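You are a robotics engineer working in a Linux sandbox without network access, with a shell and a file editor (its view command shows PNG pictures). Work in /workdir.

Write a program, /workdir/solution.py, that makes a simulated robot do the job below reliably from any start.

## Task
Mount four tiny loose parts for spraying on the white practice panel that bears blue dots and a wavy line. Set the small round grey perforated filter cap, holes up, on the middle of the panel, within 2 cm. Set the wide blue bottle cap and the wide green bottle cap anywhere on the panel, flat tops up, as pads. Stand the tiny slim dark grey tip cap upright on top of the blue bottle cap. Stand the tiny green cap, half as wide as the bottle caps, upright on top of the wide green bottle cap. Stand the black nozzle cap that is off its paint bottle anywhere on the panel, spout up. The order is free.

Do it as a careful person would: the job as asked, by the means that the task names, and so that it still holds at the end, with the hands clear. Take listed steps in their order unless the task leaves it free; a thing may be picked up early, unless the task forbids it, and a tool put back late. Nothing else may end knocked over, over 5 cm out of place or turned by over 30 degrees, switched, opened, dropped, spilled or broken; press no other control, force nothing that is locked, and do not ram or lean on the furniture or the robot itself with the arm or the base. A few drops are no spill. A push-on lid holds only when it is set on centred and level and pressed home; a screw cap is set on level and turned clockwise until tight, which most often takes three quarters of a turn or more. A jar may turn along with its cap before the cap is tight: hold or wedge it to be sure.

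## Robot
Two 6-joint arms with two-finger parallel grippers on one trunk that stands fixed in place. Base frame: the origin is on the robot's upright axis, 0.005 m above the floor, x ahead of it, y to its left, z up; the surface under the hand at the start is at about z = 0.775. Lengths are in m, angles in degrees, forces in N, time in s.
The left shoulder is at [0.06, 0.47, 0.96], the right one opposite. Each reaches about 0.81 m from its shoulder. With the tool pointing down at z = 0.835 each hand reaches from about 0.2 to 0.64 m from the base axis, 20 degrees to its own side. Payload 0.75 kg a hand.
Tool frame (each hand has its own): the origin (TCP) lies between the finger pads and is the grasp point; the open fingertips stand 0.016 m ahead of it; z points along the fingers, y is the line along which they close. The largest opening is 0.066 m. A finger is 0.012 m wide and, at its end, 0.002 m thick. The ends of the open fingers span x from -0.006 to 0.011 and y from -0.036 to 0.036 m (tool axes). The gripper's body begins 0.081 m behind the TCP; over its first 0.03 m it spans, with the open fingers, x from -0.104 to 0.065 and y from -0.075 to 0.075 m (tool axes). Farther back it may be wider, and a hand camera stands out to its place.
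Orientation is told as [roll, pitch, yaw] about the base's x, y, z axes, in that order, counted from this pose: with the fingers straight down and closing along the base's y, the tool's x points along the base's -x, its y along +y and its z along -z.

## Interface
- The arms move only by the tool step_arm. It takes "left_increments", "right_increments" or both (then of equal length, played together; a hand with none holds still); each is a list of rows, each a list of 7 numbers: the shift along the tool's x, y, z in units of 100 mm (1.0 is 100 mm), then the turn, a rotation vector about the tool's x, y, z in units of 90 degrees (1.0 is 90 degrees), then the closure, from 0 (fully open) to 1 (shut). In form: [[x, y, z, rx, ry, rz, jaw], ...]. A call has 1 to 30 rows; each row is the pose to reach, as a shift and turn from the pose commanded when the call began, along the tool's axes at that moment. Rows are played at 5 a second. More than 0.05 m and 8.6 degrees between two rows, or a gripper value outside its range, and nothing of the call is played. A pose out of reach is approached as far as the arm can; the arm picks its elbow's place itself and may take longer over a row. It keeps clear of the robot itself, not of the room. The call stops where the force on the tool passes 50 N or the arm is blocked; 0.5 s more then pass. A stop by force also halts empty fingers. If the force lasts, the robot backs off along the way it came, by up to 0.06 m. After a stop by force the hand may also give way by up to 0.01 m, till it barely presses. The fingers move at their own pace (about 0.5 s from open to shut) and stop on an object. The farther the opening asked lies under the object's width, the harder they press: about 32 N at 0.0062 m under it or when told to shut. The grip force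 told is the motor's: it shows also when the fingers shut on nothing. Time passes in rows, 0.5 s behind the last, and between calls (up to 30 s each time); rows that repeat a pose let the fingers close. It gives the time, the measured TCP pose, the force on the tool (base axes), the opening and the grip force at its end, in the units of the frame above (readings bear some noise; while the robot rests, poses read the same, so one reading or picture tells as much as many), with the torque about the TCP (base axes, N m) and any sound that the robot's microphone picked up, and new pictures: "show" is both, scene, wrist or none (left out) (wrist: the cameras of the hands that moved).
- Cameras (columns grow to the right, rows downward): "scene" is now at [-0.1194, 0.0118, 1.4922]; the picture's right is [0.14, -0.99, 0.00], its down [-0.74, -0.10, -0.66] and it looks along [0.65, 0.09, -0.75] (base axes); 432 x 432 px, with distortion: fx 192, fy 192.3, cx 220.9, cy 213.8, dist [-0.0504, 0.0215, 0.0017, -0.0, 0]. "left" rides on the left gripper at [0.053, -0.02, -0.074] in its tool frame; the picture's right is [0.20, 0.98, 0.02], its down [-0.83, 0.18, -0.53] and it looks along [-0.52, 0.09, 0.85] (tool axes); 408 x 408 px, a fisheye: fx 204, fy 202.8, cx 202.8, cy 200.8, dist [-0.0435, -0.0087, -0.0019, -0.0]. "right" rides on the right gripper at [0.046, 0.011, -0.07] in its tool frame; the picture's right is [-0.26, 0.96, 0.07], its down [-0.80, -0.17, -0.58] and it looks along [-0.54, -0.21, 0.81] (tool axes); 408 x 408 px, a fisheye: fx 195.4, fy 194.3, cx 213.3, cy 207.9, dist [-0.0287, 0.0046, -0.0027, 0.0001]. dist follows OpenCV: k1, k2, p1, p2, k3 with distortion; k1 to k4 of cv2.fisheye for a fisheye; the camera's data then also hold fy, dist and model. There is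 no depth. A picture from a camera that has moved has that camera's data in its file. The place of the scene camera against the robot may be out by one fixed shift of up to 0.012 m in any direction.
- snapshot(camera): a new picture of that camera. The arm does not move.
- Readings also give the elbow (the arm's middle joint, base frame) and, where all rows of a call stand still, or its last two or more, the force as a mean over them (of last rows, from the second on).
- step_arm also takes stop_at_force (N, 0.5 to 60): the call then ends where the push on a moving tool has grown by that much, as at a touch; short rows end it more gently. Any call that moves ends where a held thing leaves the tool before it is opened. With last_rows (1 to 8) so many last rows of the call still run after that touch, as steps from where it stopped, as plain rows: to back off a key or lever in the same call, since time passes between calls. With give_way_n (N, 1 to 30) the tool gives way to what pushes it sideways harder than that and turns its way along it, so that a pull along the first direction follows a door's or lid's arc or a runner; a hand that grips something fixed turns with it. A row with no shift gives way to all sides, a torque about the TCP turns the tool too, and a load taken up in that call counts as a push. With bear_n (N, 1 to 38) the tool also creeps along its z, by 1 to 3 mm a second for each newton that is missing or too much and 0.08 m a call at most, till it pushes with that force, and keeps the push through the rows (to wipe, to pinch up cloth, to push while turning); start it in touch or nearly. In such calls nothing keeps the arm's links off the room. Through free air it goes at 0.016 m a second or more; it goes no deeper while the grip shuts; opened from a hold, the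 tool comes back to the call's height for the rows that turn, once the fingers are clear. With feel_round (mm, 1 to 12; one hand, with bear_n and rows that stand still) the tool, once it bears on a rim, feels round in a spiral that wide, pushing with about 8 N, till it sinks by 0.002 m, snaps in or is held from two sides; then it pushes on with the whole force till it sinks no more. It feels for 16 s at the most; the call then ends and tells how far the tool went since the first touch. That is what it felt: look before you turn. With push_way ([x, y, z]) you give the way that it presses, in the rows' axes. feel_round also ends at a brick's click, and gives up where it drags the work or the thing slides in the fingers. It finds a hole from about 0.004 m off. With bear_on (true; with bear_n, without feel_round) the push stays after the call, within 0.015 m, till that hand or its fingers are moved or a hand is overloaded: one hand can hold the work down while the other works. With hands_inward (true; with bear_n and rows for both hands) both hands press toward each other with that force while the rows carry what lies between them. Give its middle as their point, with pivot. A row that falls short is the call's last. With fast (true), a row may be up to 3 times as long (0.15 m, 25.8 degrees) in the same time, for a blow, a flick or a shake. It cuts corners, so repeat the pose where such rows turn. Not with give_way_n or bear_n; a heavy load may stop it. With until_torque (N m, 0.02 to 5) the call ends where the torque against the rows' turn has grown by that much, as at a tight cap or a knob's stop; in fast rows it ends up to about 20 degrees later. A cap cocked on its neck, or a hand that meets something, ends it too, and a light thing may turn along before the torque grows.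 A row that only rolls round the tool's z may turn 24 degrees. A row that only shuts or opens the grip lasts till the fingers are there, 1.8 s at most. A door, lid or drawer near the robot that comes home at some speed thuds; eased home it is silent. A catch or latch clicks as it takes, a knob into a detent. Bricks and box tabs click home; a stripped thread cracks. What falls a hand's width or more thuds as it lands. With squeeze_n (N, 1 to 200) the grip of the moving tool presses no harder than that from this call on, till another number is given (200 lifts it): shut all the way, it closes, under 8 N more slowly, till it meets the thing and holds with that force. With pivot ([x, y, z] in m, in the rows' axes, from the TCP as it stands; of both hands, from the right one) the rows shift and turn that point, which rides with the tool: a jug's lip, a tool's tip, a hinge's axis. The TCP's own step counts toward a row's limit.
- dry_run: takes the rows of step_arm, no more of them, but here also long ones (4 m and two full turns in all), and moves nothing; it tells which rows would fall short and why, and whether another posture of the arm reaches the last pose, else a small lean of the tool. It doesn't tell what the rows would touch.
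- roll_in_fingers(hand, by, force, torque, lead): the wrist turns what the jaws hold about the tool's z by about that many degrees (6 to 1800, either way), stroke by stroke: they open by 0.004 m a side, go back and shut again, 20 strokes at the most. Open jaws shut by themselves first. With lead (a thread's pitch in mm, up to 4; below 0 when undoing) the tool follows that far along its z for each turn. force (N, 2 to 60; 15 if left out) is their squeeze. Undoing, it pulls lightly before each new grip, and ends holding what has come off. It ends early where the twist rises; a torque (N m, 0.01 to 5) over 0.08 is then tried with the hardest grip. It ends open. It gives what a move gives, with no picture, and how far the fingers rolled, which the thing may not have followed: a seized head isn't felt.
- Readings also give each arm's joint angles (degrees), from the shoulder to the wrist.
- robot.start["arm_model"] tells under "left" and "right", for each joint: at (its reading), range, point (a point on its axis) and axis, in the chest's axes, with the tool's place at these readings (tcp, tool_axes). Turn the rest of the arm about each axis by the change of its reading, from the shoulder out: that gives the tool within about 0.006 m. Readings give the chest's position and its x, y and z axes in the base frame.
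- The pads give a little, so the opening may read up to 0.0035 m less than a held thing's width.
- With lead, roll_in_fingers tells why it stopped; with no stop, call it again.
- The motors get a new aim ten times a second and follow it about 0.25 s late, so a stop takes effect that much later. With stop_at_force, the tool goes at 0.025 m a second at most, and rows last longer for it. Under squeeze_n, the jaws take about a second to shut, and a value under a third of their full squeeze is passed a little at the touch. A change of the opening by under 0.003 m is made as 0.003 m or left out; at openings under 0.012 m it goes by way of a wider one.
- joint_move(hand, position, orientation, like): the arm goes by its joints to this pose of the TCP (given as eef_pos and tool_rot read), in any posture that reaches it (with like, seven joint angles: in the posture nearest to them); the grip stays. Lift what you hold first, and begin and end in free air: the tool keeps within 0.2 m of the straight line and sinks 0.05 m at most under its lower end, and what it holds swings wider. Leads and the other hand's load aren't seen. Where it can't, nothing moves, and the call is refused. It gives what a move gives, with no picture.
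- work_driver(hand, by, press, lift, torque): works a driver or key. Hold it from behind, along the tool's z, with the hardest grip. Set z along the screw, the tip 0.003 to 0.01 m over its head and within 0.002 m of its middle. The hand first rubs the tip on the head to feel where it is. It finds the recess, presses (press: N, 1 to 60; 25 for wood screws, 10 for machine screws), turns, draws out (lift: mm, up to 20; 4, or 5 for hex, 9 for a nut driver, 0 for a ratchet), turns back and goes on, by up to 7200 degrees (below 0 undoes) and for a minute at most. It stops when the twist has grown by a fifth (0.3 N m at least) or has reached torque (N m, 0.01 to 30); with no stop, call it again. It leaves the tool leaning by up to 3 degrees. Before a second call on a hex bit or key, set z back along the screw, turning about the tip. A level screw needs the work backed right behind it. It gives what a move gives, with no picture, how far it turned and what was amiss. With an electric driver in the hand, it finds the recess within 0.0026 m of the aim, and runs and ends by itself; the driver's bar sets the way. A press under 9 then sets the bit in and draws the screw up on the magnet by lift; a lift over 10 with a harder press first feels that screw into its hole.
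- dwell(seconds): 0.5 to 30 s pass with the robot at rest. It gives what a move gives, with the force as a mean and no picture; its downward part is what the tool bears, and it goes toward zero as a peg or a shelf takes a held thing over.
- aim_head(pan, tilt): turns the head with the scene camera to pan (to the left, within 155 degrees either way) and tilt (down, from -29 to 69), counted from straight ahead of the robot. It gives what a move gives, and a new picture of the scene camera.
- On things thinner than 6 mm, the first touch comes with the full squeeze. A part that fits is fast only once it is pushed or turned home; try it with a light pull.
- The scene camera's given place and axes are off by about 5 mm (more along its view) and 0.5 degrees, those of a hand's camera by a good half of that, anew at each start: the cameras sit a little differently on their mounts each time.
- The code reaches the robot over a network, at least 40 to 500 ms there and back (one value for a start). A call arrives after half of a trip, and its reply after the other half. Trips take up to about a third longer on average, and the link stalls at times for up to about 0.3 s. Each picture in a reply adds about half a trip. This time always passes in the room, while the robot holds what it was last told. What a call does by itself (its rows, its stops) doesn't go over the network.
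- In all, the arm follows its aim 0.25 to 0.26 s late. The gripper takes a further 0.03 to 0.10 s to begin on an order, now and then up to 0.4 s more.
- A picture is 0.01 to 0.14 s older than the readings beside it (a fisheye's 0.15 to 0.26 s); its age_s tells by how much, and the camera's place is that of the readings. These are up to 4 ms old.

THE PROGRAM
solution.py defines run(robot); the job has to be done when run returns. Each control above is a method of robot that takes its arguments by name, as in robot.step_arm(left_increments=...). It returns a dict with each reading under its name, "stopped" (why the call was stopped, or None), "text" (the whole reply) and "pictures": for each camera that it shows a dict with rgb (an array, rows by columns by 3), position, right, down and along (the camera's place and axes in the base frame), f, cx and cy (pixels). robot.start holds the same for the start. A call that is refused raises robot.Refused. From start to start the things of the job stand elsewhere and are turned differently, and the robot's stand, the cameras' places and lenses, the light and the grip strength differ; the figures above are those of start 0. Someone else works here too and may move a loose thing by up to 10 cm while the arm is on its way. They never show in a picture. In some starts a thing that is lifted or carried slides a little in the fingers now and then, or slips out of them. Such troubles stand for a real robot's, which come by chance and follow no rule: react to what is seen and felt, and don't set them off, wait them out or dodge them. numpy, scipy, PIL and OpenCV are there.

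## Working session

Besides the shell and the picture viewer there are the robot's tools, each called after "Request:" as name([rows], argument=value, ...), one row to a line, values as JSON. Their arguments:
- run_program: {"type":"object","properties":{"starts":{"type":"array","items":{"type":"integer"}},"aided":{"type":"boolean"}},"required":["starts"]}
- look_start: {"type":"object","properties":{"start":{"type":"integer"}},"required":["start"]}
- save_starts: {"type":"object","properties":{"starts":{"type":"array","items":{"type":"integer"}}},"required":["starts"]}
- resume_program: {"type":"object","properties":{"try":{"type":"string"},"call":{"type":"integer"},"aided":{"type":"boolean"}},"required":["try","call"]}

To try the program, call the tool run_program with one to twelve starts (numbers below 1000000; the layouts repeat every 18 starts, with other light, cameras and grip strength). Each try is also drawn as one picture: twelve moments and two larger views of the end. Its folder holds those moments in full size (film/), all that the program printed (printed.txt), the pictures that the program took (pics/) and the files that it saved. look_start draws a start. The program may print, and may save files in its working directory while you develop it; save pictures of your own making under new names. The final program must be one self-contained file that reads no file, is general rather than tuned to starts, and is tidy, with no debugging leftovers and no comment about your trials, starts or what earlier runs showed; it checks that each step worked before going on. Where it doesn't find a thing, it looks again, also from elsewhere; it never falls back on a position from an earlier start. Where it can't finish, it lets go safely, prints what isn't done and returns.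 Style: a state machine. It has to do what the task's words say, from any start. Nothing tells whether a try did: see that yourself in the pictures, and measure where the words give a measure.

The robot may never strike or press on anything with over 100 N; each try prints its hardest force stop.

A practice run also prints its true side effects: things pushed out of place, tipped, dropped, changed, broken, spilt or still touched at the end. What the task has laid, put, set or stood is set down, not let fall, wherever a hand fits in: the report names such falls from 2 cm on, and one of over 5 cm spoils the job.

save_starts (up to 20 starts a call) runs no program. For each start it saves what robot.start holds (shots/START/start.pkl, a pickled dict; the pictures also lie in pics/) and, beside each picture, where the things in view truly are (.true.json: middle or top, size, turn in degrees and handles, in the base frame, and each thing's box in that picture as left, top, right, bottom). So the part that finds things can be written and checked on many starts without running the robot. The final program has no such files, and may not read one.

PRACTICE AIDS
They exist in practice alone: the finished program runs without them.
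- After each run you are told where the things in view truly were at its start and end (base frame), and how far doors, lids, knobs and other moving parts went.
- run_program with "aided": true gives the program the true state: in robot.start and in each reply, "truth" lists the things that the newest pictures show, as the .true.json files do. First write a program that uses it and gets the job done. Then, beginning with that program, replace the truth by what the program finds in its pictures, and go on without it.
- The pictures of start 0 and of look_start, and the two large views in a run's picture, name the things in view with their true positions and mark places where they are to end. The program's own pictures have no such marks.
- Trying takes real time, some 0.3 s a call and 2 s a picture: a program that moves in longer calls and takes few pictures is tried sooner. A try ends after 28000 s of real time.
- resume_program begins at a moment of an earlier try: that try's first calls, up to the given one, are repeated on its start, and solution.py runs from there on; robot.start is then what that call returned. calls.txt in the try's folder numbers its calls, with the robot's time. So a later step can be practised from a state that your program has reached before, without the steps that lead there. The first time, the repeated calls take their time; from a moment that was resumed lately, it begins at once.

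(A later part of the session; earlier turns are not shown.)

```bash
cd /workdir && cat src/p1_base.py src/p2_map.py
```

```text
"""Mount the small parts on the practice panel.

The hand cameras first map the stained bench top. Every later picture is located
on that map, which tells where the fingers truly are. Poses are 4 x 4 matrices in
the bench frame: x and y as in the base frame, z up from the bench top.
"""
from collections import Counter
from dataclasses import dataclass

import cv2
import numpy as np
from scipy import ndimage
from scipy.spatial.transform import Rotation

MM = 1e-3
HANDS = ("left", "right")
BENCH_GUESS = 0.78                      # rough height of the bench; the map measures it
FULL_OPENING = 66 * MM
SQUEEZE = 7.5                           # N
FINGERTIP = np.array([3, 0, 16.3]) * MM  # midway between the fingers' ends, tool frame
FINGERS_DOWN = np.diag([-1.0, 1.0, -1.0])
UP = np.array([0.0, 0.0, 1.0])


# ---------------------------------------------------------------- geometry

def turn(vector):
    return Rotation.from_rotvec(vector).as_matrix()


def pose(rotation, position):
    matrix = np.eye(4)
    matrix[:3, :3], matrix[:3, 3] = rotation, position
    return matrix


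def carried(frame, points):
    """Points given in a frame, as seen from outside it."""
    return points @ frame[:3, :3].T + frame[:3, 3]


def within(frame, points):
    """Outside points as seen from a frame."""
    return (points - frame[:3, 3]) @ frame[:3, :3]


def gap(a, b):
    """The shift and rotation vector that lead from pose b to pose a."""
    rotation = Rotation.from_matrix(a[:3, :3] @ b[:3, :3].T)
    return np.r_[a[:3, 3] - b[:3, 3], rotation.as_rotvec()]


def nudged(frame, change):
    return pose(turn(change[3:]) @ frame[:3, :3], frame[:3, 3] + change[:3])


def shifted(frame, shift):
    return pose(frame[:3, :3], frame[:3, 3] + shift)


def attitude(roll, pitch, yaw):
    return Rotation.from_euler("xyz", [roll, pitch, yaw], degrees=True).as_matrix() @ FINGERS_DOWN


def length(vectors):
    return np.linalg.norm(vectors, axis=-1)


def unit(vectors):
    return vectors / (length(vectors)[..., None] + 1e-12)


def at_height(xy, z):
    xy = np.asarray(xy, float)
    return np.concatenate([xy[..., :2], np.full(xy.shape[:-1] + (1,), z)], -1)


def lattice(radius, step, dimensions=2):
    """Regularly spaced offsets around zero, one a row."""
    count = round(radius / step)
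    ticks = np.arange(-count, count + 1) * step
    return np.stack(np.meshgrid(*[ticks] * dimensions, indexing="ij"), -1).reshape(-1, dimensions)


# ---------------------------------------------------------------- pictures

def blur(image, sigma):
    return cv2.GaussianBlur(image, (0, 0), sigma)


def masked_blur(image, mask, sigma):
    weight = mask.astype(np.float32)
    return blur(image * weight[..., None], sigma) / (blur(weight, sigma)[..., None] + 1e-6)


def sample(image, pixels):
    """Image values at an array of (column, row) places; zero outside."""
    flat = pixels.reshape(-1, 2).astype(np.float32)
    block = np.pad(flat, ((0, -len(flat) % 1024), (0, 0))).reshape(-1, 1024, 2)
    values = cv2.remap(image, block, None, cv2.INTER_LINEAR).reshape((-1,) + image.shape[2:])
    return values[:len(flat)].reshape(pixels.shape[:-1] + image.shape[2:])


class Camera:
    """A hand's fisheye camera and its place on the tool."""

    # Edges of one finger, in mm from the plane of its pad: from, to, samples.
    FINGER_EDGES = (((5.3, 0.07, 16.42), (0.8, 0.0, 16.32), 6),
                    ((-2.43, 0.24, 13.55), (-18.91, 4.74, -32.78), 24),
                    ((15.32, 16.81, -18.32), (8.97, 3.43, 13.0), 20))
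    FINGER_HULL = np.array([[9.5, -1.5, 18], [-3.5, -1.5, 18], [10, 4, 18], [-3.5, 4, 18],
                            [-30, 4, -58], [-30, 30, -58], [25, 7, -39], [25, 32, -39],
                            [25, 7, -56], [25, 32, -56]]) * MM

    def __init__(self, picture, tool):
        self.focal = np.array([picture["f"], picture["fy"]])
        self.centre = np.array([picture["cx"], picture["cy"]])
        self.dist = np.array(picture["dist"])
        self.shape = picture["rgb"].shape[:2]
        self.mount = np.linalg.inv(tool) @ self.stated_pose(picture)

    @staticmethod
    def stated_pose(picture):
        axes = np.c_[picture["right"], picture["down"], picture["along"]]
        return pose(Rotation.from_matrix(axes).as_matrix(), picture["position"])

    def pixels(self, points):
        """Where points of the camera's frame show in the picture."""
        off_axis = np.hypot(points[..., 0], points[..., 1]) + 1e-12
        angle = np.minimum(np.arctan2(off_axis, points[..., 2]), 1.5)
        bent = angle * np.polyval(np.r_[self.dist[::-1], 1], angle * angle)
        return self.centre + self.focal * points[..., :2] * (bent / off_axis)[..., None]

    def open_field(self, width):
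        """1 where the picture shows the room, 0 on the fingers and outside the lens."""
        mask = np.zeros(self.shape, np.uint8)
        cv2.circle(mask, tuple(int(c) for c in self.centre), min(self.shape) // 2 - 14, 1, -1)
        for side in (1, -1):
            hull = (self.FINGER_HULL + [0, width / 2, 0]) * [1, side, 1]
            chords = np.linspace(hull[:, None], hull[None], 8).reshape(-1, 3)
            outline = self.pixels(within(self.mount, chords)).round().astype(np.int32)
            cv2.fillConvexPoly(mask, cv2.convexHull(outline), 0)
        return mask.astype(np.float32)

    def calibrate(self, views):
        """Correct the mount so that the fingers' edges fall where the pictures show them."""
        stated = [gap(np.linalg.inv(v.reading) @ v.stated, self.mount) for v in views]
        mount = nudged(self.mount, np.mean(stated, 0))
        grey = np.mean([v.rgb.mean(2) for v in views], 0).astype(np.float32)
        half = np.mean([v.width for v in views]) / 2
        points = np.vstack([np.linspace(a, b, n) for a, b, n in self.FINGER_EDGES]) * MM
        along = np.vstack([[np.subtract(b, a)] * n for a, b, n in self.FINGER_EDGES]) * 1e-5
        points = np.vstack([points + [0, half, 0], points * [1, -1, 1] - [0, half, 0]])
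        along = np.vstack([along, along * [-1, 1, -1]])

        def shown(shift):
            return self.pixels(within(mount, points - shift))

        outward = unit(shown(-along) - shown(0))[:, ::-1] * [-1, 1]
        shifts = lattice(12 * MM, MM, 3)
        places, soft = shown(shifts[:, None]), blur(np.log(grey + 8), 1.2)
        contrast = sample(soft, places + outward) - sample(soft, places - outward)
        shift = shifts[np.argmax(np.minimum(contrast, 0.4).mean(1))]
        across = np.arange(-4, 4.01, 0.1)
        for _ in range(4):
            profiles = sample(grey, shown(shift)[:, None] + outward[:, None] * across[:, None])
            slope = ndimage.gaussian_filter1d(profiles, 7, axis=1, order=1)
            miss = across[20 + np.argmax(slope[:, 20:-20], 1)]
            rates = np.array([((shown(shift + step) - shown(shift)) * outward).sum(1)
                              for step in np.eye(3) * 1e-5]).T / 1e-5
            trust = 1 / np.hypot(1, 2 * miss)
            shift = shift + np.linalg.lstsq(rates * trust[:, None], miss * trust, rcond=None)[0]
        self.mount = shifted(mount, shift)


class View:
    """One picture of a hand camera, with the best estimate of where it was taken."""

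    def __init__(self, arm, picture):
        self.arm, self.camera = arm, arm.camera
        self.rgb = np.asarray(picture["rgb"])[..., :3]
        self.tone = np.log(self.rgb.astype(np.float32) + 10)
        self.gain = np.median(self.tone, (0, 1))
        self.stated = Camera.stated_pose(picture)
        self.reading, self.joints, self.width = arm.reading, arm.joints, arm.width
        self.tool = arm.tool()
        self.field = self.camera.open_field(self.width)

    @property
    def eye(self):
        return self.tool @ self.camera.mount

    def pixels(self, points):
        return self.camera.pixels(within(self.eye, points))

    def flattened(self, points, slant=1.5):
        """The picture laid onto level points, and which of them it shows well."""
        pixels, sight = self.pixels(points), self.eye[:3, 3] - points
        steep = length(sight[..., :2]) < slant * sight[..., 2]
        return sample(self.tone, pixels), steep & (sample(self.field, pixels) > 0.99)

    def hide(self, radius):
        """Leave out a thing that is held between the fingertips."""
        ball = FINGERTIP + radius * unit(lattice(1, 1, 3))
        outline = self.camera.pixels(within(self.camera.mount, ball)).round().astype(np.int32)
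        cv2.fillConvexPoly(self.field, cv2.convexHull(outline), 0)

    def rays(self, xy):
        return within(self.eye, at_height(xy, 0))

    def landing(self, rays):
        """Where rays meet the bench, and how that changes as the tool is nudged."""
        eye = self.eye
        ways = rays @ eye[:3, :3].T
        hits = eye[:3, 3] - ways * eye[2, 3] / ways[:, 2:]
        by_shift = np.tile(np.eye(2, 3), (len(rays), 1, 1))
        by_shift[:, :, 2] = -ways[:, :2] / ways[:, 2:]
        by_turn = np.cross((hits - self.tool[:3, 3])[:, None], by_shift)
        return hits[:, :2], np.concatenate([by_shift, by_turn], 2)


# ---------------------------------------------------------------- the map of the bench

MAP_CORNER = np.array([0.12, -0.56])
MAP_SIZE = np.array([0.60, 1.12])


def map_points(cell=MM, corner=MAP_CORNER, size=MAP_SIZE):
    """A regular grid of places on the bench; rows run along x."""
    ticks = [start + np.arange(round(span / cell)) * cell for start, span in zip(corner, size)]
    return at_height(np.stack(np.meshgrid(*ticks, indexing="ij"), -1), 0)


def texture(tone, mask):
    """The fine pattern of a flattened picture, free of its light and contrast."""
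    detail = (masked_blur(tone, mask, 1) - masked_blur(tone, mask, 5)) * mask[..., None]
    return detail / np.sqrt(blur((detail * detail).mean(2), 4) + 0.02 ** 2)[..., None]


def match_patches(first, second, shared, search, half, step):
    """Grid cells of patches in one texture, and the cells where they show in another."""
    usable = cv2.erode(shared.astype(np.uint8), np.ones((2 * half + 1,) * 2))
    reach, found = half + search, []
    for i, j in np.argwhere(usable[reach:-reach:step, reach:-reach:step]) * step + reach:
        fit = cv2.matchTemplate(second[i - reach:i + reach + 1, j - reach:j + reach + 1],
                                first[i - half:i + half + 1, j - half:j + half + 1],
                                cv2.TM_CCOEFF_NORMED)
        _, best, _, (b, a) = cv2.minMaxLoc(fit)
        if best > 0.55 and 0 < min(a, b) and max(a, b) < 2 * search:
            before, after = fit[[a - 1, a], [b, b - 1]], fit[[a + 1, a], [b, b + 1]]
            fine = (after - before) / (2 * (2 * best - before - after) + 1e-9)
            found.append([(i, j), fine + (i + a - search, j + b - search)])
    found = np.reshape(found, (-1, 2, 2))
    return found[:, 0], found[:, 1]


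def robust_weights(misses, spread):
    return np.repeat(1 / (spread * (1 + (length(misses) / spread) ** 2)) ** 2, 2)


def adjust_views(views, links, spread):
    """One step of fitting all poses, and the arms' errors, to the matched patches."""
    arms = list(dict.fromkeys(view.arm for view in views))
    terms = len(Arm.ERROR_SPREAD)
    size = 6 * len(views) + terms * len(arms)
    of_view = np.arange(6 * len(views)).reshape(-1, 6)
    of_arm = dict(zip(arms, np.arange(6 * len(views), size).reshape(-1, terms)))
    normal, pull = np.zeros((size, size)), np.zeros(size)

    def add(index, rates, miss, weight):
        normal[np.ix_(index, index)] += rates.T @ (rates * weight[:, None])
        pull[index] -= rates.T @ (weight * miss)

    for a, b, rays_a, rays_b in links:
        (hit_a, rate_a), (hit_b, rate_b) = views[a].landing(rays_a), views[b].landing(rays_b)
        miss, rates = hit_a - hit_b, np.concatenate([rate_a, -rate_b], 2)
        # Misses count relative to the cameras' height, or shrinking the map would pay.
        rise = np.concatenate([np.r_[UP, np.cross(v.eye[:3, 3] - v.tool[:3, 3], UP)]
                               for v in (views[a], views[b])])
        rates -= miss[..., None] * rise / (views[a].eye[2, 3] + views[b].eye[2, 3])
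        add(np.r_[of_view[a], of_view[b]], rates.reshape(-1, 12), miss.ravel(),
            robust_weights(miss, spread))
    weight = 1 / np.repeat([1.5 * MM, 0.007], 3) ** 2
    for index, view in zip(of_view, views):
        basis = view.arm.error_basis(view.joints)
        miss = gap(view.tool, view.reading) + [0, 0, BENCH_GUESS, 0, 0, 0] - basis @ view.arm.errors
        add(np.r_[index, of_arm[view.arm]], np.c_[np.eye(6), -basis], miss, weight)
    for arm in arms:
        add(of_arm[arm], np.eye(terms), arm.errors, 1 / Arm.ERROR_SPREAD ** 2)
    change = np.linalg.solve(normal, pull)
    for index, view in zip(of_view, views):
        view.tool = nudged(view.tool, change[index])
    for arm in arms:
        arm.errors = arm.errors + change[of_arm[arm]]


def align_views(views):
    """Find the true poses of overlapping pictures, coarse to fine."""
    for cell, search, half, spreads in ((2 * MM, 14, 9, (10, 5, 3, 2, 1)),
                                        (2 * MM, 10, 9, (5, 3, 2, 1, 0.6)),
                                        (MM, 3, 13, (0.6, 0.3, 0.3))):
        points = map_points(cell)
        flats = [view.flattened(points) for view in views]
        masks = [mask & ~panel_like(tone, mask) for tone, mask in flats]
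        textures = [texture(tone, mask) for (tone, _), mask in zip(flats, masks)]
        links = []
        for a in range(len(views)):
            for b in range(a):
                here, there = match_patches(textures[a], textures[b], masks[a] & masks[b],
                                            search, half, 3 * half // 2)
                if len(here) > 5:
                    links.append((a, b, views[a].rays(MAP_CORNER + here * cell),
                                  views[b].rays(MAP_CORNER + there * cell)))
        for spread in spreads:
            adjust_views(views, links, spread * MM)


def panel_like(tone, mask):
    """Where a flattened picture is far whiter than the bench."""
    if not mask.any():
        return mask
    white = tone.min(2)
    return mask & (white > max(np.percentile(white[mask], 30) + 0.7, np.log(150)))


def median_of(images, masks):
    """The median, cell by cell, of the pictures that show each cell."""
    stack = np.stack([np.where(m, image, np.inf) for image, m in zip(images, masks)], -1)
    stack.sort(-1)
    count = np.sum(masks, 0)[..., None]
    middle = np.take_along_axis(stack, np.dstack([(count - 1) // 2, count // 2]), -1).mean(-1)
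    return np.where(count[..., 0] > 0, middle, 0).astype(np.float32)


class Bench:
    """The bare bench top as the survey saw it, at a millimetre a cell."""

    def __init__(self, views):
        points = map_points()
        tones, masks = zip(*(view.flattened(points, 1.9) for view in views))
        bare = [mask & ~panel_like(tone, mask) for tone, mask in zip(tones, masks)]
        self.balance(views, [t[::6, ::6] for t in tones], [m[::6, ::6] for m in bare])
        self.tone = np.dstack([median_of([t[..., c] - v.gain[c] for v, t in zip(views, tones)], masks)
                               for c in range(3)])
        self.seen = (np.sum(masks, 0) >= 2).astype(np.float32)
        total = weights = plain = power = 0
        for view, tone, mask in zip(views, tones, bare):
            pattern = texture(tone, mask)
            weight = (mask * (0.2 / length(points - view.eye[:3, 3])) ** 4).astype(np.float32)
            total, weights = total + pattern * weight[..., None], weights + weight
            plain, power = plain + pattern, power + (pattern * pattern).sum(2)
        self.texture = total / (weights[..., None] + 1e-6)
        pairs = np.maximum(np.sum(bare, 0) - 1, 1).astype(np.float32)
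        agreement = blur(((plain * plain).sum(2) - power) / pairs, 5) / (blur(power, 5) + 1e-6)
        patches = ndimage.label(ndimage.binary_erosion(agreement > 0.25, iterations=20))[0]
        largest = np.argwhere(patches == np.bincount(patches[patches > 0]).argmax())
        core = cv2.fillConvexPoly(np.zeros_like(self.seen), cv2.convexHull(largest[:, ::-1]), 1)
        self.top = np.float32(ndimage.binary_dilation(core, iterations=20))
        self.level = self.top * (agreement > 0.25)

    @staticmethod
    def balance(views, tones, masks):
        """Give each picture the gain that makes the bench's usual colour zero."""
        mean, count = np.zeros_like(tones[0]), np.sum(masks, 0)
        for _ in range(8):
            for view, tone, mask in zip(views, tones, masks):
                view.gain = np.median((tone - mean)[mask], 0).astype(np.float32)
            mean = sum((t - v.gain) * m[..., None] for v, t, m in zip(views, tones, masks))
            mean = mean / np.maximum(count, 1)[..., None]
            mean -= np.median(mean[count > 3], 0)

    @staticmethod
    def at(layer, points):
        return sample(layer, (points[..., 1::-1] - MAP_CORNER[::-1]) / MM)

    def locate(self, view):
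        """Fit a new picture's pose to the map. Returns whether that worked."""
        guess, size = view.tool, np.array([0.44, 0.44])
        corner = np.round(view.tool[:2, 3] - size / 2, 3)
        points = map_points(MM, corner, size)
        known, level = self.at(self.texture, points), self.at(self.level, points) > 0.5
        prior = 1 / np.repeat([1.5 * MM, 0.01], 3) ** 2
        for search, spreads in ((9, (4, 2, 1, 0.5)), (3, (0.5, 0.3, 0.3))):
            tone, mask = view.flattened(points, 2.2)
            mask &= level & ~panel_like(tone, mask)
            here, there = match_patches(texture(tone, mask), known, mask, search, 10, 8)
            rays = view.rays(corner + here * MM)
            for spread in spreads:
                hits, rates = view.landing(rays)
                miss, rates = hits - corner - there * MM, rates.reshape(-1, 6)
                weighted = rates.T * robust_weights(miss, spread * MM)
                view.tool = nudged(view.tool, -np.linalg.solve(
                    weighted @ rates + np.diag(prior),
                    weighted @ miss.ravel() + prior * gap(view.tool, guess)))
        if mask.any():
            view.gain = np.median((tone - self.at(self.tone, points))[mask], 0)
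        view.matches = np.sum(length(miss) < 0.5 * MM)
        if view.matches < 15:
            view.tool = guess
        return view.matches >= 15
```

```bash
cd /workdir && cat src/p3_see.py src/p4_arm.py
```

```text
# ---------------------------------------------------------------- the parts and the panel

@dataclass(frozen=True)
class Part:
    """A round part. Its rims are circles that show when it stands upright, each given as
    radius and height in mm, weight as an edge, and weight for being lighter inside."""

    name: str
    diameter: float
    height: float
    grip: float     # how far above its foot the fingertips take it
    colour: tuple   # of its top against the bench: lighter, greener than red, bluer than green
    rims: tuple


BOTTLE_CAP_RIMS = ((16.8, 16, 0.6, 0), (17, 0.5, 0.5, 0))
FILTER = Part("filter cap", 24 * MM, 8.3 * MM, 3.5 * MM, (0.05, 0.04, 0.16),
              ((11.5, 8.3, 0.45, 0.15), (8.5, 8.3, 0, -0.3), (7.3, 8.3, -0.2, 0), (4.5, 8.3, 0, -0.2)))
BLUE_PAD = Part("blue bottle cap", 34 * MM, 16 * MM, 7 * MM, (0, 0.55, 0.53), BOTTLE_CAP_RIMS)
GREEN_PAD = Part("green bottle cap", 34 * MM, 16 * MM, 7 * MM, (-0.2, 0.65, -0.14), BOTTLE_CAP_RIMS)
GREEN_CAP = Part("tiny green cap", 17 * MM, 13 * MM, 6 * MM, (-0.1, 0.53, -0.38),
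                 ((8.5, 13, 0.65, 0), (8.7, 1, 0.5, 0)))
NOZZLE = Part("nozzle cap", 24 * MM, 33 * MM, 8 * MM, (-0.55, 0.06, 0.09),
              ((12, 14, 0.45, 0), (5.5, 17, 0.25, -0.35), (12, 0.5, 0.3, -0.3)))
TIP_CAP = Part("tip cap", 11 * MM, 20 * MM, 10 * MM, (-0.45, 0.08, 0.05),
               ((3.6, 19.5, 0.42, -0.28), (5.5, 3, 0.3, 0.2), (3, 3, 0, -0.3), (10, 3, 0, -0.25)))
PARTS = (FILTER, BLUE_PAD, GREEN_PAD, GREEN_CAP, NOZZLE, TIP_CAP)
COLOUR_AXES = np.float32([[1 / 3, 1 / 3, 1 / 3], [-1, 1, 0], [0, -1, 1]])
COLOUR_LEEWAY = np.float32([0.5, 0.22, 0.25])


def ring_mean(field, radius, cell, winding):
    """The mean on a circle round each cell of a complex field, unwound so many times."""
    offsets = lattice(radius + 2 * cell, cell) @ [1, 1j]
    weights = np.exp(-2 * ((abs(offsets) - radius) / cell) ** 2)
    kernel = np.exp(1j * winding * np.angle(offsets)) * weights / weights.sum()
    kernel = kernel.reshape(round(len(kernel) ** 0.5), -1)
    return sum(cv2.filter2D(np.float32(side(field)), -1, np.float32(side(kernel)))
               for side in (np.real, np.imag))


def likeness(part, view, points, cell):
    """How much a picture shows the part standing on each point of a grid, and how surely."""
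    score, sure = 0, 0
    for index, (radius, height, edge, light) in enumerate(part.rims):
        tone, mask = view.flattened(points + height * MM * UP, 1.4)
        along_x, along_y = np.gradient(blur(tone, 0.5 * MM / cell), cell / MM, axis=(0, 1))
        slopes = (along_x + 1j * along_y) * mask[..., None]
        lines = (slopes ** 2).mean(2) / (blur((abs(slopes) ** 2).mean(2), MM / cell) + 0.04 ** 2)
        shading = slopes.mean(2) / np.hypot(abs(slopes.mean(2)), 0.05)
        score += edge * ring_mean(lines, radius * MM, cell, 2)
        score -= light * ring_mean(shading, radius * MM, cell, 1)
        sure += ring_mean(mask, radius * MM, cell, 0) / len(part.rims)
        if index == 0:
            colour = (masked_blur(tone, mask, radius * MM / cell / 3) - view.gain) @ COLOUR_AXES.T
            score -= mask * np.clip(length((colour - part.colour) / COLOUR_LEEWAY) - 1, 0, 1)
    return score, sure


def find(part, views, points):
    """The score of the part's standing on each point of a level grid."""
    cell = points[1, 0, 0] - points[0, 0, 0]
    scores, weights = np.zeros((2,) + points.shape[:2])
    for view in views:
        near = abs(points - view.eye[:3, 3]) < 1.3 * view.eye[2, 3]
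        window = np.ix_(near[:, 0, 0], near[0, :, 1])
        if min(points[window].shape[:2]) > 10:
            score, sure = likeness(part, view, points[window], cell)
            sharpness = (0.2 / length(points[window] - view.eye[:3, 3])) ** 2
            scores[window] += sharpness * score
            weights[window] += sharpness * sure
    return scores / np.maximum(weights + 0.2, 1)


def around(centre, radius, cell):
    """A level grid for seeking a part near a place, and its cells within the radius."""
    margin = radius + 22 * MM
    points = at_height(map_points(cell, centre[:2] - margin, [2 * margin] * 2), centre[2])
    return points, length(points - centre) < radius


PANEL_HALF = np.array([75, 50]) * MM
PANEL_THICKNESS = 3 * MM


def whiteness(views):
    """A map layer: 1 where the pictures show white, -1 where not, 0 where they show nothing."""
    flats = [view.flattened(at_height(map_points(), PANEL_THICKNESS)) for view in views]
    return np.float32(np.sign(sum(2 * panel_like(tone, mask) - mask for tone, mask in flats)))


def outline_contrast(white, centres, angle):
    """Along the panel's outline: 1 where it is white inside and not outside."""
    corners = np.array([[1, 1], [-1, 1], [-1, -1], [1, -1]])
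    outline = np.linspace(corners, np.roll(corners, 1, 0), 12, endpoint=False).reshape(-1, 2)
    inside, outside = (Bench.at(white, centres[..., None, :2] + outline * (PANEL_HALF + margin)
                                @ turn(angle * UP)[:2, :2].T) for margin in (-4 * MM, 4 * MM))
    return (inside - outside) / 2, abs(inside * outside)


def panel_gone(panel, view):
    """Whether a picture shows that the panel is no longer at this pose."""
    contrast, seen = outline_contrast(whiteness([view]), panel[:3, 3], np.arctan2(panel[1, 0], panel[0, 0]))
    return seen.sum() > 16 and contrast @ seen < 0.5 * seen.sum()


def find_panel(views):
    """The pose of the panel's top, or None."""
    white = blur(whiteness(views), 2)
    centres, angles = map_points(6 * MM).reshape(-1, 3), np.radians(np.arange(0, 180, 6))
    for _ in range(2):
        scores = np.array([outline_contrast(white, centres, a)[0].mean(-1) for a in angles])
        a, c = np.unravel_index(scores.argmax(), scores.shape)
        panel = pose(turn(angles[a] * UP), at_height(centres[c], PANEL_THICKNESS))
        centres = centres[c, :2] + lattice(6 * MM, MM)
        angles = angles[a] + np.radians(np.arange(-5, 5.1, 0.5))
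    return panel if scores.max() > 0.65 else None


# ---------------------------------------------------------------- arms

class Arm:
    """One arm: its kinematics, the error of its readings and the friction of its joints."""

    JOINTS = [0, 1, 3, 4, 5, 6]
    # Likely size of: joint offsets, tool shift, tool turn, base shift, base tilt, joint sag.
    ERROR_SPREAD = np.r_[[0.02] * 3, [0.04] * 3, [0.002] * 3, [0.02] * 3,
                         0.003, 0.003, 0.015, 0.003, 0.003, [0.03] * 3]

    def __init__(self, robot, hand):
        self.robot, self.hand = robot, hand
        start, model = robot.start, robot.start["arm_model"][hand]
        chest = np.array(start["chest position"])
        self.home = np.radians(model["at"])[self.JOINTS]
        self.limits = np.radians(model["range"])[self.JOINTS]
        self.pivots = np.array(model["point"])[self.JOINTS] + chest
        self.axes = unit(np.array(model["axis"])[self.JOINTS])
        self.home_tool = pose(Rotation.from_matrix(np.transpose(model["tool_axes"])).as_matrix(),
                              model["tcp"] + chest)
        self.errors = np.zeros(len(self.ERROR_SPREAD))
        self.local_error = np.zeros(6)
        self.opening = FULL_OPENING
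        self.read(start)
        self.lead = np.mean(self.friction(self.joints), 0)
        self.camera = Camera(start["pictures"][hand], self.reading)

    def read(self, reply):
        self.reading = pose(attitude(*reply[self.hand + "_tool_rot"]), reply[self.hand + "_eef_pos"])
        rough = np.radians(reply[self.hand + "_joint angles"])[self.JOINTS]
        self.joints = self.inverse(self.reading, rough)
        self.width = reply[self.hand + "_width"]

    def forward(self, joints):
        """The tool's pose at these joint angles, and how it moves with each."""
        frame, axes, pivots = np.eye(4), [], []
        for axis, pivot, angle in zip(self.axes, self.pivots, joints - self.home):
            axes.append(frame[:3, :3] @ axis)
            pivots.append(carried(frame, pivot))
            rotation = turn(axis * angle)
            frame = frame @ pose(rotation, pivot - rotation @ pivot)
        tool = frame @ self.home_tool
        return tool, np.c_[np.cross(axes, tool[:3, 3] - pivots), axes].T

    def inverse(self, goal, joints):
        for _ in range(30):
            tool, rates = self.forward(joints)
            miss = gap(goal, tool)
            if np.abs(miss).max() < 1e-5:
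                break
            change = np.linalg.solve(rates.T @ rates + 1e-5 * np.eye(6), rates.T @ miss)
            joints = joints + change / max(1, np.abs(change).max() / 0.3)
        return joints

    def error_basis(self, joints):
        """How each of the arm's errors shifts and turns the tool at these joint angles."""
        tool, rates = self.forward(joints)
        tilt = np.c_[np.cross(np.eye(2, 3), tool[:3, 3] - self.pivots[1]), np.eye(2, 3)].T
        sag = rates[:, [1, 2, 4]] * rates[2, [1, 2, 4]]
        return np.c_[rates, np.kron(np.eye(2), tool[:3, :3]), np.eye(6, 3), tilt, sag]

    def error(self, joints):
        return self.error_basis(joints) @ self.errors + self.local_error - [0, 0, BENCH_GUESS, 0, 0, 0]

    def tool(self):
        """The tool's true pose in the bench frame."""
        return nudged(self.reading, self.error(self.joints))

    def on_own_side(self, place):
        return np.multiply(place, [1, np.sign(self.pivots[1, 1]), 1])

    def aim(self, place, lean=10, twist=0):
        """The tool's pose with the fingertips at a place, leaning away from the shoulder."""
        way = np.subtract(place[:2], self.pivots[1, :2])
        rotation = attitude(0, -lean, np.degrees(np.arctan2(way[1], way[0])) + twist)
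        return pose(rotation, place - rotation @ FINGERTIP)

    def stretch(self, tool):
        """The distance from shoulder to wrist at a pose."""
        wrist = carried(tool, within(self.home_tool, self.pivots[4]))
        return length(wrist + BENCH_GUESS * UP - self.pivots[1])

    def friction(self, joints):
        """How far its command leads each joint while the angle falls, and while it rises."""
        reach = length(self.forward(joints)[0][:2, 3] - self.pivots[1, :2])
        return np.radians([[-0.13, -4.6 * reach, -0.65, -0.08, -0.22, -0.08],
                           [0.13, -0.25, 0.1, 0.08, 0.08, 0.08]])

    def follow(self, path, **options):
        """Play a list of joint angles, allowing for friction. Returns the robot's reply."""
        start = before = self.joints
        origin, rows = np.linalg.inv(self.forward(start + self.lead)[0]), []
        for joints in path:
            travel, friction = joints - before, self.friction(joints)
            lack = np.where(travel < 0, *friction) - self.lead
            self.lead += lack * np.minimum(abs(travel) / np.where(lack * travel > 0, 0.003, 0.02), 1)
            if not travel.any():
                self.lead = friction.mean(0)
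            step = gap(origin @ self.forward(joints + self.lead)[0], np.eye(4))
            rows.append([*step[:3] * 10, *step[3:] * 2 / np.pi, 1 - self.opening / FULL_OPENING])
            before = joints
        options[self.hand + "_increments"] = np.round(rows, 7).tolist()
        reply = self.robot.step_arm(**options)
        self.read(reply)
        # Most of what a joint fell short is still in its command; a stop clears the command.
        fading = 0.3 * np.minimum(abs(self.joints - start) / 0.02, 1)
        self.lead += (before - self.joints) * (1 - fading)
        if reply["stopped"]:
            self.lead[:] = 0
        return reply

    def move(self, goal, pace=20 * MM):
        """Go straight to a true pose. Returns whether the arm got there without a stop."""
        start = self.tool()
        change = gap(goal, start)
        count = 2 + int(max(length(change[:3]) / pace, length(change[3:]) / 0.07))
        speeds = np.r_[0.5, np.ones(count - 2), 0.5]
        path, joints = [], self.joints
        for share in np.cumsum(speeds) / speeds.sum():
            for _ in range(2):
                joints = self.inverse(nudged(nudged(start, share * change), -self.error(joints)), joints)
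            path.append(joints)
        return not any(self.follow(path[k:k + 30])["stopped"] for k in range(0, count, 30))

    def settle(self, goal, tolerance=1.2 * MM):
        """Work the tool onto a place near by, without turning the stiff shoulder back."""
        for _ in range(8):
            miss = gap(goal, self.tool())[:3]
            if length(miss) < tolerance:
                break
            rates = self.forward(self.joints)[1][:3]
            rates[:, 1] *= rates[:, 1] @ miss > 0 and self.lead[1] > -0.015
            if self.follow([self.joints + 0.8 * np.linalg.pinv(rates) @ miss])["stopped"]:
                return False
        return True

    def set_fingers(self, opening):
        self.opening = min(opening, FULL_OPENING)
        self.follow([self.joints] * (2 if opening else 4), squeeze_n=SQUEEZE)

    def view(self):
        return View(self, self.follow([self.joints], show="wrist")["pictures"][self.hand])
```

```bash
cd /workdir && cat src/p5_job.py src/dev.py
```

```text
# ---------------------------------------------------------------- grips

PLAY = 9 * MM           # between an open finger and the part
HOVER = 55 * MM         # the empty hand travels this far above its grip
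CARRY_HEIGHT = 35 * MM  # a carried part passes at least this high over the bench
HOPELESS = 100          # the cost of a grip that cannot be made


@dataclass
class Grip:
    """How a hand holds a part that stands at a place."""

    arm: Arm
    part: Part
    foot: np.ndarray
    lean: float
    twist: float

    def tool(self, lift=0.0):
        lowest_corner = 4.5 * MM * abs(np.sin(np.radians(self.lean)))
        height = max(self.part.grip, 2.5 * MM + lowest_corner) + lift
        return self.arm.aim(self.foot + height * UP, self.lean, self.twist)


def finger_points(opening):
    """Points on the fingers' surface, tool frame."""
    return np.array([(x, side * (opening / 2 / MM + y), 16.3 - up)
                     for up in (0, 6, 12, 20, 30, 45) for side in (-1, 1)
                     for x in np.linspace(-1.5 - 0.36 * up, 7.6 + 0.25 * up, 4)
                     for y in (0.1 * up, 2.2 + 0.43 * up)]) * MM


def clearance(points, places):
    """The least distance from some points to the parts standing at their places."""
    return min([np.maximum(length(points[:, :2] - foot[:2]) - part.diameter / 2,
                           points[:, 2] - foot[2] - part.height).min()
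                for part, foot in places.items()], default=1.0)


def cheapest(options):
    return min(options, key=lambda option: option[0])


def handiest_grip(arm, part, foot, lean, others):
    """The cost and grip that best keep the fingers clear and the arm within easy reach."""
    options, fingers = [], finger_points(part.diameter + 2 * PLAY)
    for twist in range(-90, 91, 15):
        grip = Grip(arm, part, foot, lean, twist)
        stretch = arm.stretch(grip.tool(HOVER))
        room = clearance(carried(grip.tool(), fingers), others)
        cost = ((twist / 60) ** 2 + (lean / 35) ** 2 + (twist * lean / 1200) ** 2
                + (max(0, 14 * MM - room) / (5 * MM)) ** 2
                + (max(0, stretch - 0.555, 0.26 - stretch) / 0.02) ** 2
                + 20 * length(foot[:2] - arm.pivots[1, :2]))
        options.append((cost + HOPELESS * (stretch > 0.595 or room < 2 * MM), grip))
    return cheapest(options)


def plan_transfer(arms, part, source, targets, others):
    """The grips for taking a part and for setting it on one of the targets, or None."""
    options = [(HOPELESS, None)]
    for arm in arms:
        for lean in range(0, 46, 5):
            taking_cost, taking = handiest_grip(arm, part, source, lean, others)
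            for target in targets if taking_cost < HOPELESS else ():
                setting_cost, setting = handiest_grip(arm, part, target, lean, others)
                options.append((taking_cost + setting_cost, (taking, setting)))
    return cheapest(options)[1]


# ---------------------------------------------------------------- what is known of the bench

PADS = {GREEN_CAP: GREEN_PAD, TIP_CAP: BLUE_PAD}
PANEL_SPOTS = np.array([(u, v, 0) for u in (-50, 50) for v in (-25, 25)]) * MM
BETWEEN_HANDS = np.array([0.38, 0.0, 0.0])


class Scene:
    """Where the panel and the parts were last seen."""

    def __init__(self, bench):
        self.bench = bench
        self.panel, self.panel_lost = pose(np.eye(3), BETWEEN_HANDS), True
        self.places = dict.fromkeys(PARTS, BETWEEN_HANDS)
        self.lost = set(PARTS)
        self.misses = {part: [] for part in PARTS}

    def others(self, part):
        return {other: foot for other, foot in self.places.items()
                if other != part and other not in self.lost}

    def top_of(self, part):
        return self.places[part] + part.height * UP

    def inside_panel(self, point):
        """How far a point lies within the panel's outline."""
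        return (PANEL_HALF - abs(within(self.panel, point)[:2])).min()

    def identify(self, views):
        """Seek everything that is lost in a set of pictures."""
        if self.panel_lost:
            panel = find_panel(views)
            if panel is None:
                return
            self.panel, self.panel_lost = panel, False
        for part in [part for part in PARTS if part in self.lost]:
            grids = [(map_points(), self.bench.top), around(self.panel[:3, 3], 0.09, MM)]
            if part in PADS:
                grids += [around(self.top_of(pad), pad.diameter / 2, MM) for pad in PADS.values()]
            options = [(-0.45, None)]
            for points, allowed in grids:
                scores = find(part, views, points) * allowed
                for miss in self.misses[part]:
                    scores -= 0.1 * (length(points - miss) < 6 * MM)
                options.append((-scores.max(), points.reshape(-1, 3)[scores.argmax()]))
            foot = cheapest(options)[1]
            if foot is not None:
                if foot[2] <= PANEL_THICKNESS:
                    foot = at_height(foot, PANEL_THICKNESS * (self.inside_panel(foot) > 0))
                self.places[part] = foot
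                self.lost.remove(part)

    def confirm(self, part, views, radius=12 * MM):
        """Measure a part's place in close pictures. Returns whether it stands there."""
        points, near = around(self.places[part], radius, MM / 2)
        scores = find(part, views, points) * near
        if scores.max() > 0.5:
            self.places[part] = points.reshape(-1, 3)[scores.argmax()]
            self.lost.discard(part)
        else:
            self.lose(part)
        return part not in self.lost

    def lose(self, part):
        self.lost.add(part)
        self.misses[part].append(self.places[part])

    def review(self, view, held):
        """Note what a picture should show plainly and does not."""
        self.panel_lost |= panel_gone(self.panel, view)
        for part, foot in self.others(held).items():
            outline = foot + lattice(1, 1, 3) * [part.diameter / 2, part.diameter / 2, part.height]
            if view.flattened(outline, 1.1)[1].all():
                points, near = around(foot, 5 * MM, MM)
                if find(part, [view], points)[near].max() < 0.35:
                    self.lost.add(part)

    def mounted(self, part):
        if part in self.lost or self.panel_lost:
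            return False
        foot = self.places[part]
        if part in PADS:
            pad = PADS[part]
            return self.mounted(pad) and length(foot - self.top_of(pad)) < (pad.diameter - part.diameter) / 2
        from_middle = length(foot - self.panel[:3, 3])
        if part == FILTER:
            return from_middle < 10 * MM
        return from_middle > 40 * MM and self.inside_panel(foot) > part.diameter / 2

    def free(self, part, spots):
        return [spot for spot in spots
                if all(length(spot[:2] - foot[:2]) > (part.diameter + other.diameter) / 2 + 6 * MM
                       for other, foot in self.others(part).items())]

    def targets(self, part):
        if part in PADS:
            return [self.top_of(PADS[part])] if self.mounted(PADS[part]) else []
        return self.free(part, [self.panel[:3, 3]] if part == FILTER else carried(self.panel, PANEL_SPOTS))

    def stopovers(self, part):
        """Bare places that both hands reach."""
        return [spot for spot in self.free(part, BETWEEN_HANDS + at_height(lattice(0.05, 0.05), 0))
                if self.inside_panel(spot) < -30 * MM and self.bench.at(self.bench.level, spot) > 0.5]


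# ---------------------------------------------------------------- the job

# Places for the left hand's fingertips; the right hand's are their mirror images.
LOOKOUTS = [(x, y, 0.115) for y, row in ((0.29, (0.24, 0.32, 0.40, 0.47)),
                                        (0.17, (0.50, 0.41, 0.32, 0.24)),
                                        (0.05, (0.24, 0.32, 0.40, 0.47))) for x in row]
PARKING = (0.28, 0.38, 0.21)
MOST_ATTEMPTS = 6       # at moving one part
MOST_SEARCHES = 4       # for one thing
MOST_INSPECTIONS = 4


class Job:
    """The state machine: each state is a method that returns the next one."""

    def __init__(self, robot):
        self.arms = [Arm(robot, hand) for hand in HANDS]
        self.lookouts = [(arm, arm.on_own_side(place)) for arm in self.arms for place in LOOKOUTS]
        self.arm = None         # the one that is out over the bench
        self.scene = self.taking = self.setting = None
        self.held = None        # the part in the fingers
        self.offset = None      # from the grip as planned to the grip as made
        self.tries = Counter()

    def park(self, arm):
        arm.opening = FULL_OPENING
        arm.move(arm.aim(arm.on_own_side(PARKING), 0), 25 * MM)

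    def take_turn(self, arm):
        if self.arm not in (None, arm):
            self.park(self.arm)
        self.arm = arm

    def sweep(self, lookouts):
        views = []
        for arm, place in lookouts:
            self.take_turn(arm)
            arm.opening = FULL_OPENING
            arm.move(arm.aim(place), 25 * MM)
            views.append(arm.view())
        return views

    def look(self):
        """Take a picture, and bring the hand's pose and the scene up to date."""
        view = self.arm.view()
        if self.held:
            view.hide(self.held.diameter / 2 + 3 * MM)
        if self.scene.bench.locate(view):
            self.arm.local_error += gap(view.tool, self.arm.tool())
        self.scene.review(view, self.held)
        return view

    def let_go(self):
        """Open the fingers and raise the hand."""
        self.held = None
        self.arm.set_fingers(self.taking.part.diameter + 2 * PLAY)
        tool = self.arm.tool()
        self.arm.move(shifted(tool, (HOVER + 10 * MM - carried(tool, FINGERTIP)[2]) * UP), 8 * MM)

    def lost_hold(self):
        return self.arm.width < 0.4 * self.taking.part.diameter

    def survey(self):
        """Map the bench and find the things on it."""
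        for arm in self.arms:
            self.park(arm)
        views = self.sweep(self.lookouts)
        for arm in self.arms:
            arm.camera.calibrate([view for view in views if view.arm is arm])
        for view in views:
            view.field = view.camera.open_field(view.width)
        align_views(views)
        self.scene = Scene(Bench(views))
        self.scene.identify(views)
        return self.choose

    def sought(self):
        """The lost things that are still worth a search, with their last places."""
        scene = self.scene
        things = {part: scene.places[part] for part in PARTS if part in scene.lost}
        if scene.panel_lost:
            things = {"panel": scene.panel[:3, 3]}
        return {thing: place for thing, place in things.items()
                if self.tries["search", thing] < MOST_SEARCHES}

    def choose(self):
        """Decide what to do next."""
        scene = self.scene
        if self.sought():
            return self.search
        if scene.panel_lost:
            return self.finish
        for part in PARTS:
            if part in scene.lost or scene.mounted(part) or self.tries["move", part] >= MOST_ATTEMPTS:
                continue
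            for targets in (scene.targets(part), scene.stopovers(part)) if scene.targets(part) else ():
                plan = plan_transfer(self.arms, part, scene.places[part], targets, scene.others(part))
                if plan:
                    self.taking, self.setting = plan
                    self.tries["move", part] += 1
                    return self.approach
        return self.inspect if self.tries["inspect"] < MOST_INSPECTIONS else self.finish

    def search(self):
        """Look for a lost thing round its last place, each time from more places."""
        thing, last_place = next(iter(self.sought().items()))
        self.tries["search", thing] += 1
        nearest = np.argsort([length(place - last_place) for _, place in self.lookouts])
        chosen = [self.lookouts[k] for k in sorted(nearest[:8 * self.tries["search", thing]])]
        views = self.sweep(sorted(chosen, key=lambda lookout: lookout[0] is not self.arm))
        self.scene.identify([view for view in views if self.scene.bench.locate(view)])
        return self.choose

    def approach(self):
        """Bring the open fingers over the part, measuring its place on the way down."""
        grip, scene = self.taking, self.scene
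        self.take_turn(grip.arm)
        for lift, opening, pace in ((HOVER, FULL_OPENING, 20 * MM),
                                    (22 * MM, grip.part.diameter + 2 * PLAY, 8 * MM)):
            self.arm.opening = opening
            if not self.arm.move(grip.tool(lift), pace):
                return self.withdraw
            if not scene.confirm(grip.part, [self.look()]) or self.sought():
                return self.withdraw
            if length(scene.places[grip.part] - grip.foot) > 4 * MM:
                return self.withdraw
            grip.foot = scene.places[grip.part]
        return self.grasp

    def grasp(self):
        """Close the fingers on the part."""
        arm, part, goal = self.arm, self.taking.part, self.taking.tool()
        if not (arm.move(goal, 6 * MM) and arm.settle(goal)):
            return self.withdraw
        arm.set_fingers(0)
        if self.lost_hold() or arm.width > part.diameter + 5 * MM:
            self.scene.lose(part)
            return self.withdraw
        self.held, self.offset = part, np.linalg.inv(goal) @ arm.tool()
        self.offset[1, 3] = 0       # the closing fingers have centred the part
        return self.carry

    def carry(self):
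        """Take the part over its target, and see that the target is still there."""
        taking, setting, scene = self.taking, self.setting, self.scene
        way = np.linspace(taking.foot, setting.foot, 40)[:, :2]
        height = max([CARRY_HEIGHT] + [
            foot[2] + other.height + 12 * MM for other, foot in scene.others(self.held).items()
            if length(way - foot[:2]).min() < (self.held.diameter + other.diameter) / 2 + 12 * MM])
        for grip, pace in ((taking, 8 * MM), (setting, 12 * MM)):
            arrived = self.arm.move(grip.tool(height - grip.foot[2]) @ self.offset, pace)
            if not arrived or self.lost_hold():
                return self.recover
        view, pad = self.look(), PADS.get(self.held)
        if pad and length(setting.foot - scene.top_of(pad)) < MM and scene.confirm(pad, [view]):
            setting.foot = scene.top_of(pad)
        return self.set_down

    def set_down(self):
        """Lower the part until it stands, let go, and see where it is."""
        arm, part, goal = self.arm, self.held, self.setting.tool() @ self.offset
        if not arm.move(goal, 5 * MM) or self.lost_hold():
            return self.recover
        arm.settle(goal)
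        self.look()
        self.scene.places[part] = self.setting.foot
        self.let_go()
        self.scene.confirm(part, [self.look()])
        return self.choose

    def recover(self):
        """The part has left the fingers: see where it fell."""
        part, tips = self.held, carried(self.arm.tool(), FINGERTIP)
        self.scene.places[part] = at_height(tips, PANEL_THICKNESS * (self.scene.inside_panel(tips) > 0))
        self.let_go()
        self.scene.confirm(part, [self.look()], 40 * MM)
        return self.choose

    def withdraw(self):
        self.let_go()
        return self.choose

    def inspect(self):
        """See from both sides that everything mounted still stands."""
        self.tries["inspect"] += 1
        scene = self.scene
        mounted = [part for part in PARTS if scene.mounted(part)]
        nearest = np.argsort([length(place - scene.panel[:3, 3]) for _, place in self.lookouts])
        chosen = [self.lookouts[k] for k in sorted(nearest[:4])]
        views = self.sweep(sorted(chosen, key=lambda lookout: lookout[0] is not self.arm))
        for view in views:
            scene.bench.locate(view)
            scene.panel_lost |= panel_gone(scene.panel, view)
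        for part in mounted:
            scene.confirm(part, views)
        return self.finish if all(map(scene.mounted, mounted)) else self.choose

    def finish(self):
        """Take the hands away and tell what is left undone."""
        self.take_turn(None)
        for part in PARTS:
            if not self.scene.mounted(part):
                print(f"Not done: the {part.name} is not mounted.")


def run(robot):
    state = Job(robot).survey
    while state:
        state = state()


# ================= dev logger
import pickle, time, traceback
np.set_printoptions(precision=1, suppress=True, linewidth=200)
LOG = []; TXT = []; EXTRA = {'views': []}
def say(*a): TXT.append(' '.join(str(x) for x in a))
class Rec:
    def __init__(s, r): s.r = r; s.start = r.start; s.Refused = r.Refused; LOG.append(('start', {}, r.start))
    def __getattr__(s, n):
        def f(**k):
            r = getattr(s.r, n)(**k); LOG.append((n, k, r))
            if r['stopped']: say('   STOPPED', len(LOG) - 1, r['stopped'])
            for l in r['text'].split('\n'):
                if 'sound' in l.lower() or 'heard' in l.lower(): say('   SOUND', l)
            return r
        return f
def wrap(cls, name, after):
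    old = getattr(cls, name)
    def f(self, *a, **k):
        r = old(self, *a, **k); after(self, r, *a, **k); return r
    setattr(cls, name, f)
def _mv(a, r, goal, pace=20 * MM, **k):
    say('   mv', len(LOG) - 1, a.hand[0], carried(goal, FINGERTIP) * 1000, 'err', gap(a.tool(), goal)[:3] * 1000, np.degrees(gap(a.tool(), goal)[3:]), 'F', LOG[-1][2][a.hand + '_contact_force'])
    EXTRA.setdefault('moves', []).append((len(LOG) - 1, a.hand, goal, a.tool(), a.joints, a.lead.copy(), pace))
wrap(Arm, 'move', _mv)
wrap(Arm, 'set_fingers', lambda a, r, o, **k: say('   fingers', len(LOG) - 1, '%.1f -> %.1f' % (o * 1000, a.width * 1000), LOG[-1][2][a.hand + '_finger_force']))
def _vw(a, v): v.call = len(LOG) - 1; EXTRA['views'].append(v)
wrap(Arm, 'view', _vw)
NAMES = {'filter cap': 'fi', 'bottle cap': 'bo', 'small tip cap': 'tip', 'spare green cap': 'sm', 'nozzle cap': 'no', 'practice panel': 'pa'}
def _lk(j, v, *a, **k):
    tips = carried(v.tool, FINGERTIP)
    T = [t for t in LOG[v.call][2].get('truth', []) if t['name'] in NAMES and length(t['centre'][:2] - tips[:2]) < .035 and t['name'][0] != 'p']
    say('   look', v.call, int(v.matches), 'le', j.arm.local_error[:3] * 1000, np.degrees(j.arm.local_error[3:]), 'w %.1f' % (v.width * 1000), 'tips', tips * 1000,
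        *['| %s %s foot %.1f tilt %s' % (NAMES[t['name']], np.array(t['centre'][:2]) * 1000, t['foot_top_z'][0] * 1000, t.get('tilt')) for t in T])
wrap(Job, 'look', _lk)
_find = find
def find(part, views, points):
    S = _find(part, views, points); i = S.argmax(); P = points.reshape(-1, 3)
    say('   find' if len(points) > 60 else '   rev', part.name, len(views), P[i] * 1000, '%.2f / %.2f' % (S.max(), S.ravel()[length(P - P[i]) > .008].max())); return S
def run(robot):
    t0 = time.time(); job = Job(Rec(robot)); state = job.survey; seq = []
    try:
        while state:
            n = state.__name__; seq.append(n[:3]); g = job.taking
            say(n.upper(), 't=%.0f' % LOG[-1][2]['time_s'], *((g.part.name, g.arm.hand, g.lean, g.twist, job.setting.twist) if n == 'approach' else ()))
            state = state()
    except Exception:
        say(traceback.format_exc()); print(traceback.format_exc()[-600:])
    print(' '.join(seq).replace('cho app gra car set', '*'), '| real %.0f' % (time.time() - t0))
    open('dev.txt', 'w').write('\n'.join(TXT) + '\n')
    EXTRA['views'] = [(v.call, v.arm.hand, v.tool, v.gain) for v in EXTRA['views']]
    EXTRA['arms'] = {a.hand: (a.errors, a.camera.mount) for a in job.arms}
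    pickle.dump((LOG, EXTRA), open('log.pkl', 'wb'))
```

```bash
cd /workdir && for s in 2 4 5 6 9; do echo == $s; ls runs/013_start$s; cat runs/013_start$s/printed.txt | tail -5; tail -2 runs/013_start$s/calls.txt; done; free -m; dmesg 2>/dev/null | tail -5; cat /sys/fs/cgroup/memory.events 2>/dev/null; cat /sys/fs/cgroup/memory.max 2>/dev/null; df -h /workdir
```

```text
== 2
calls.txt
film
film.png
pics
printed.txt
solution.py
50 75.7 s step_arm
51 76.6 s step_arm
== 4
calls.txt
film
film.png
pics
printed.txt
solution.py
50 77.5 s step_arm
51 78.4 s step_arm
== 5
calls.txt
film
film.png
pics
printed.txt
solution.py
50 85.8 s step_arm
51 86.8 s step_arm
== 6
calls.txt
film
film.png
pics
printed.txt
solution.py
50 73.4 s step_arm
51 74.3 s step_arm
== 9
calls.txt
film
film.png
pics
printed.txt
solution.py
50 72.0 s step_arm
51 72.8 s step_arm
               total        used        free      shared  buff/cache   available
Mem:            3983         290        3754          13         127        3693
Swap:              0           0           0
Filesystem      Size  Used Avail Use% Mounted on
/dev/vda        252G  3.3G   78G   5% /
```

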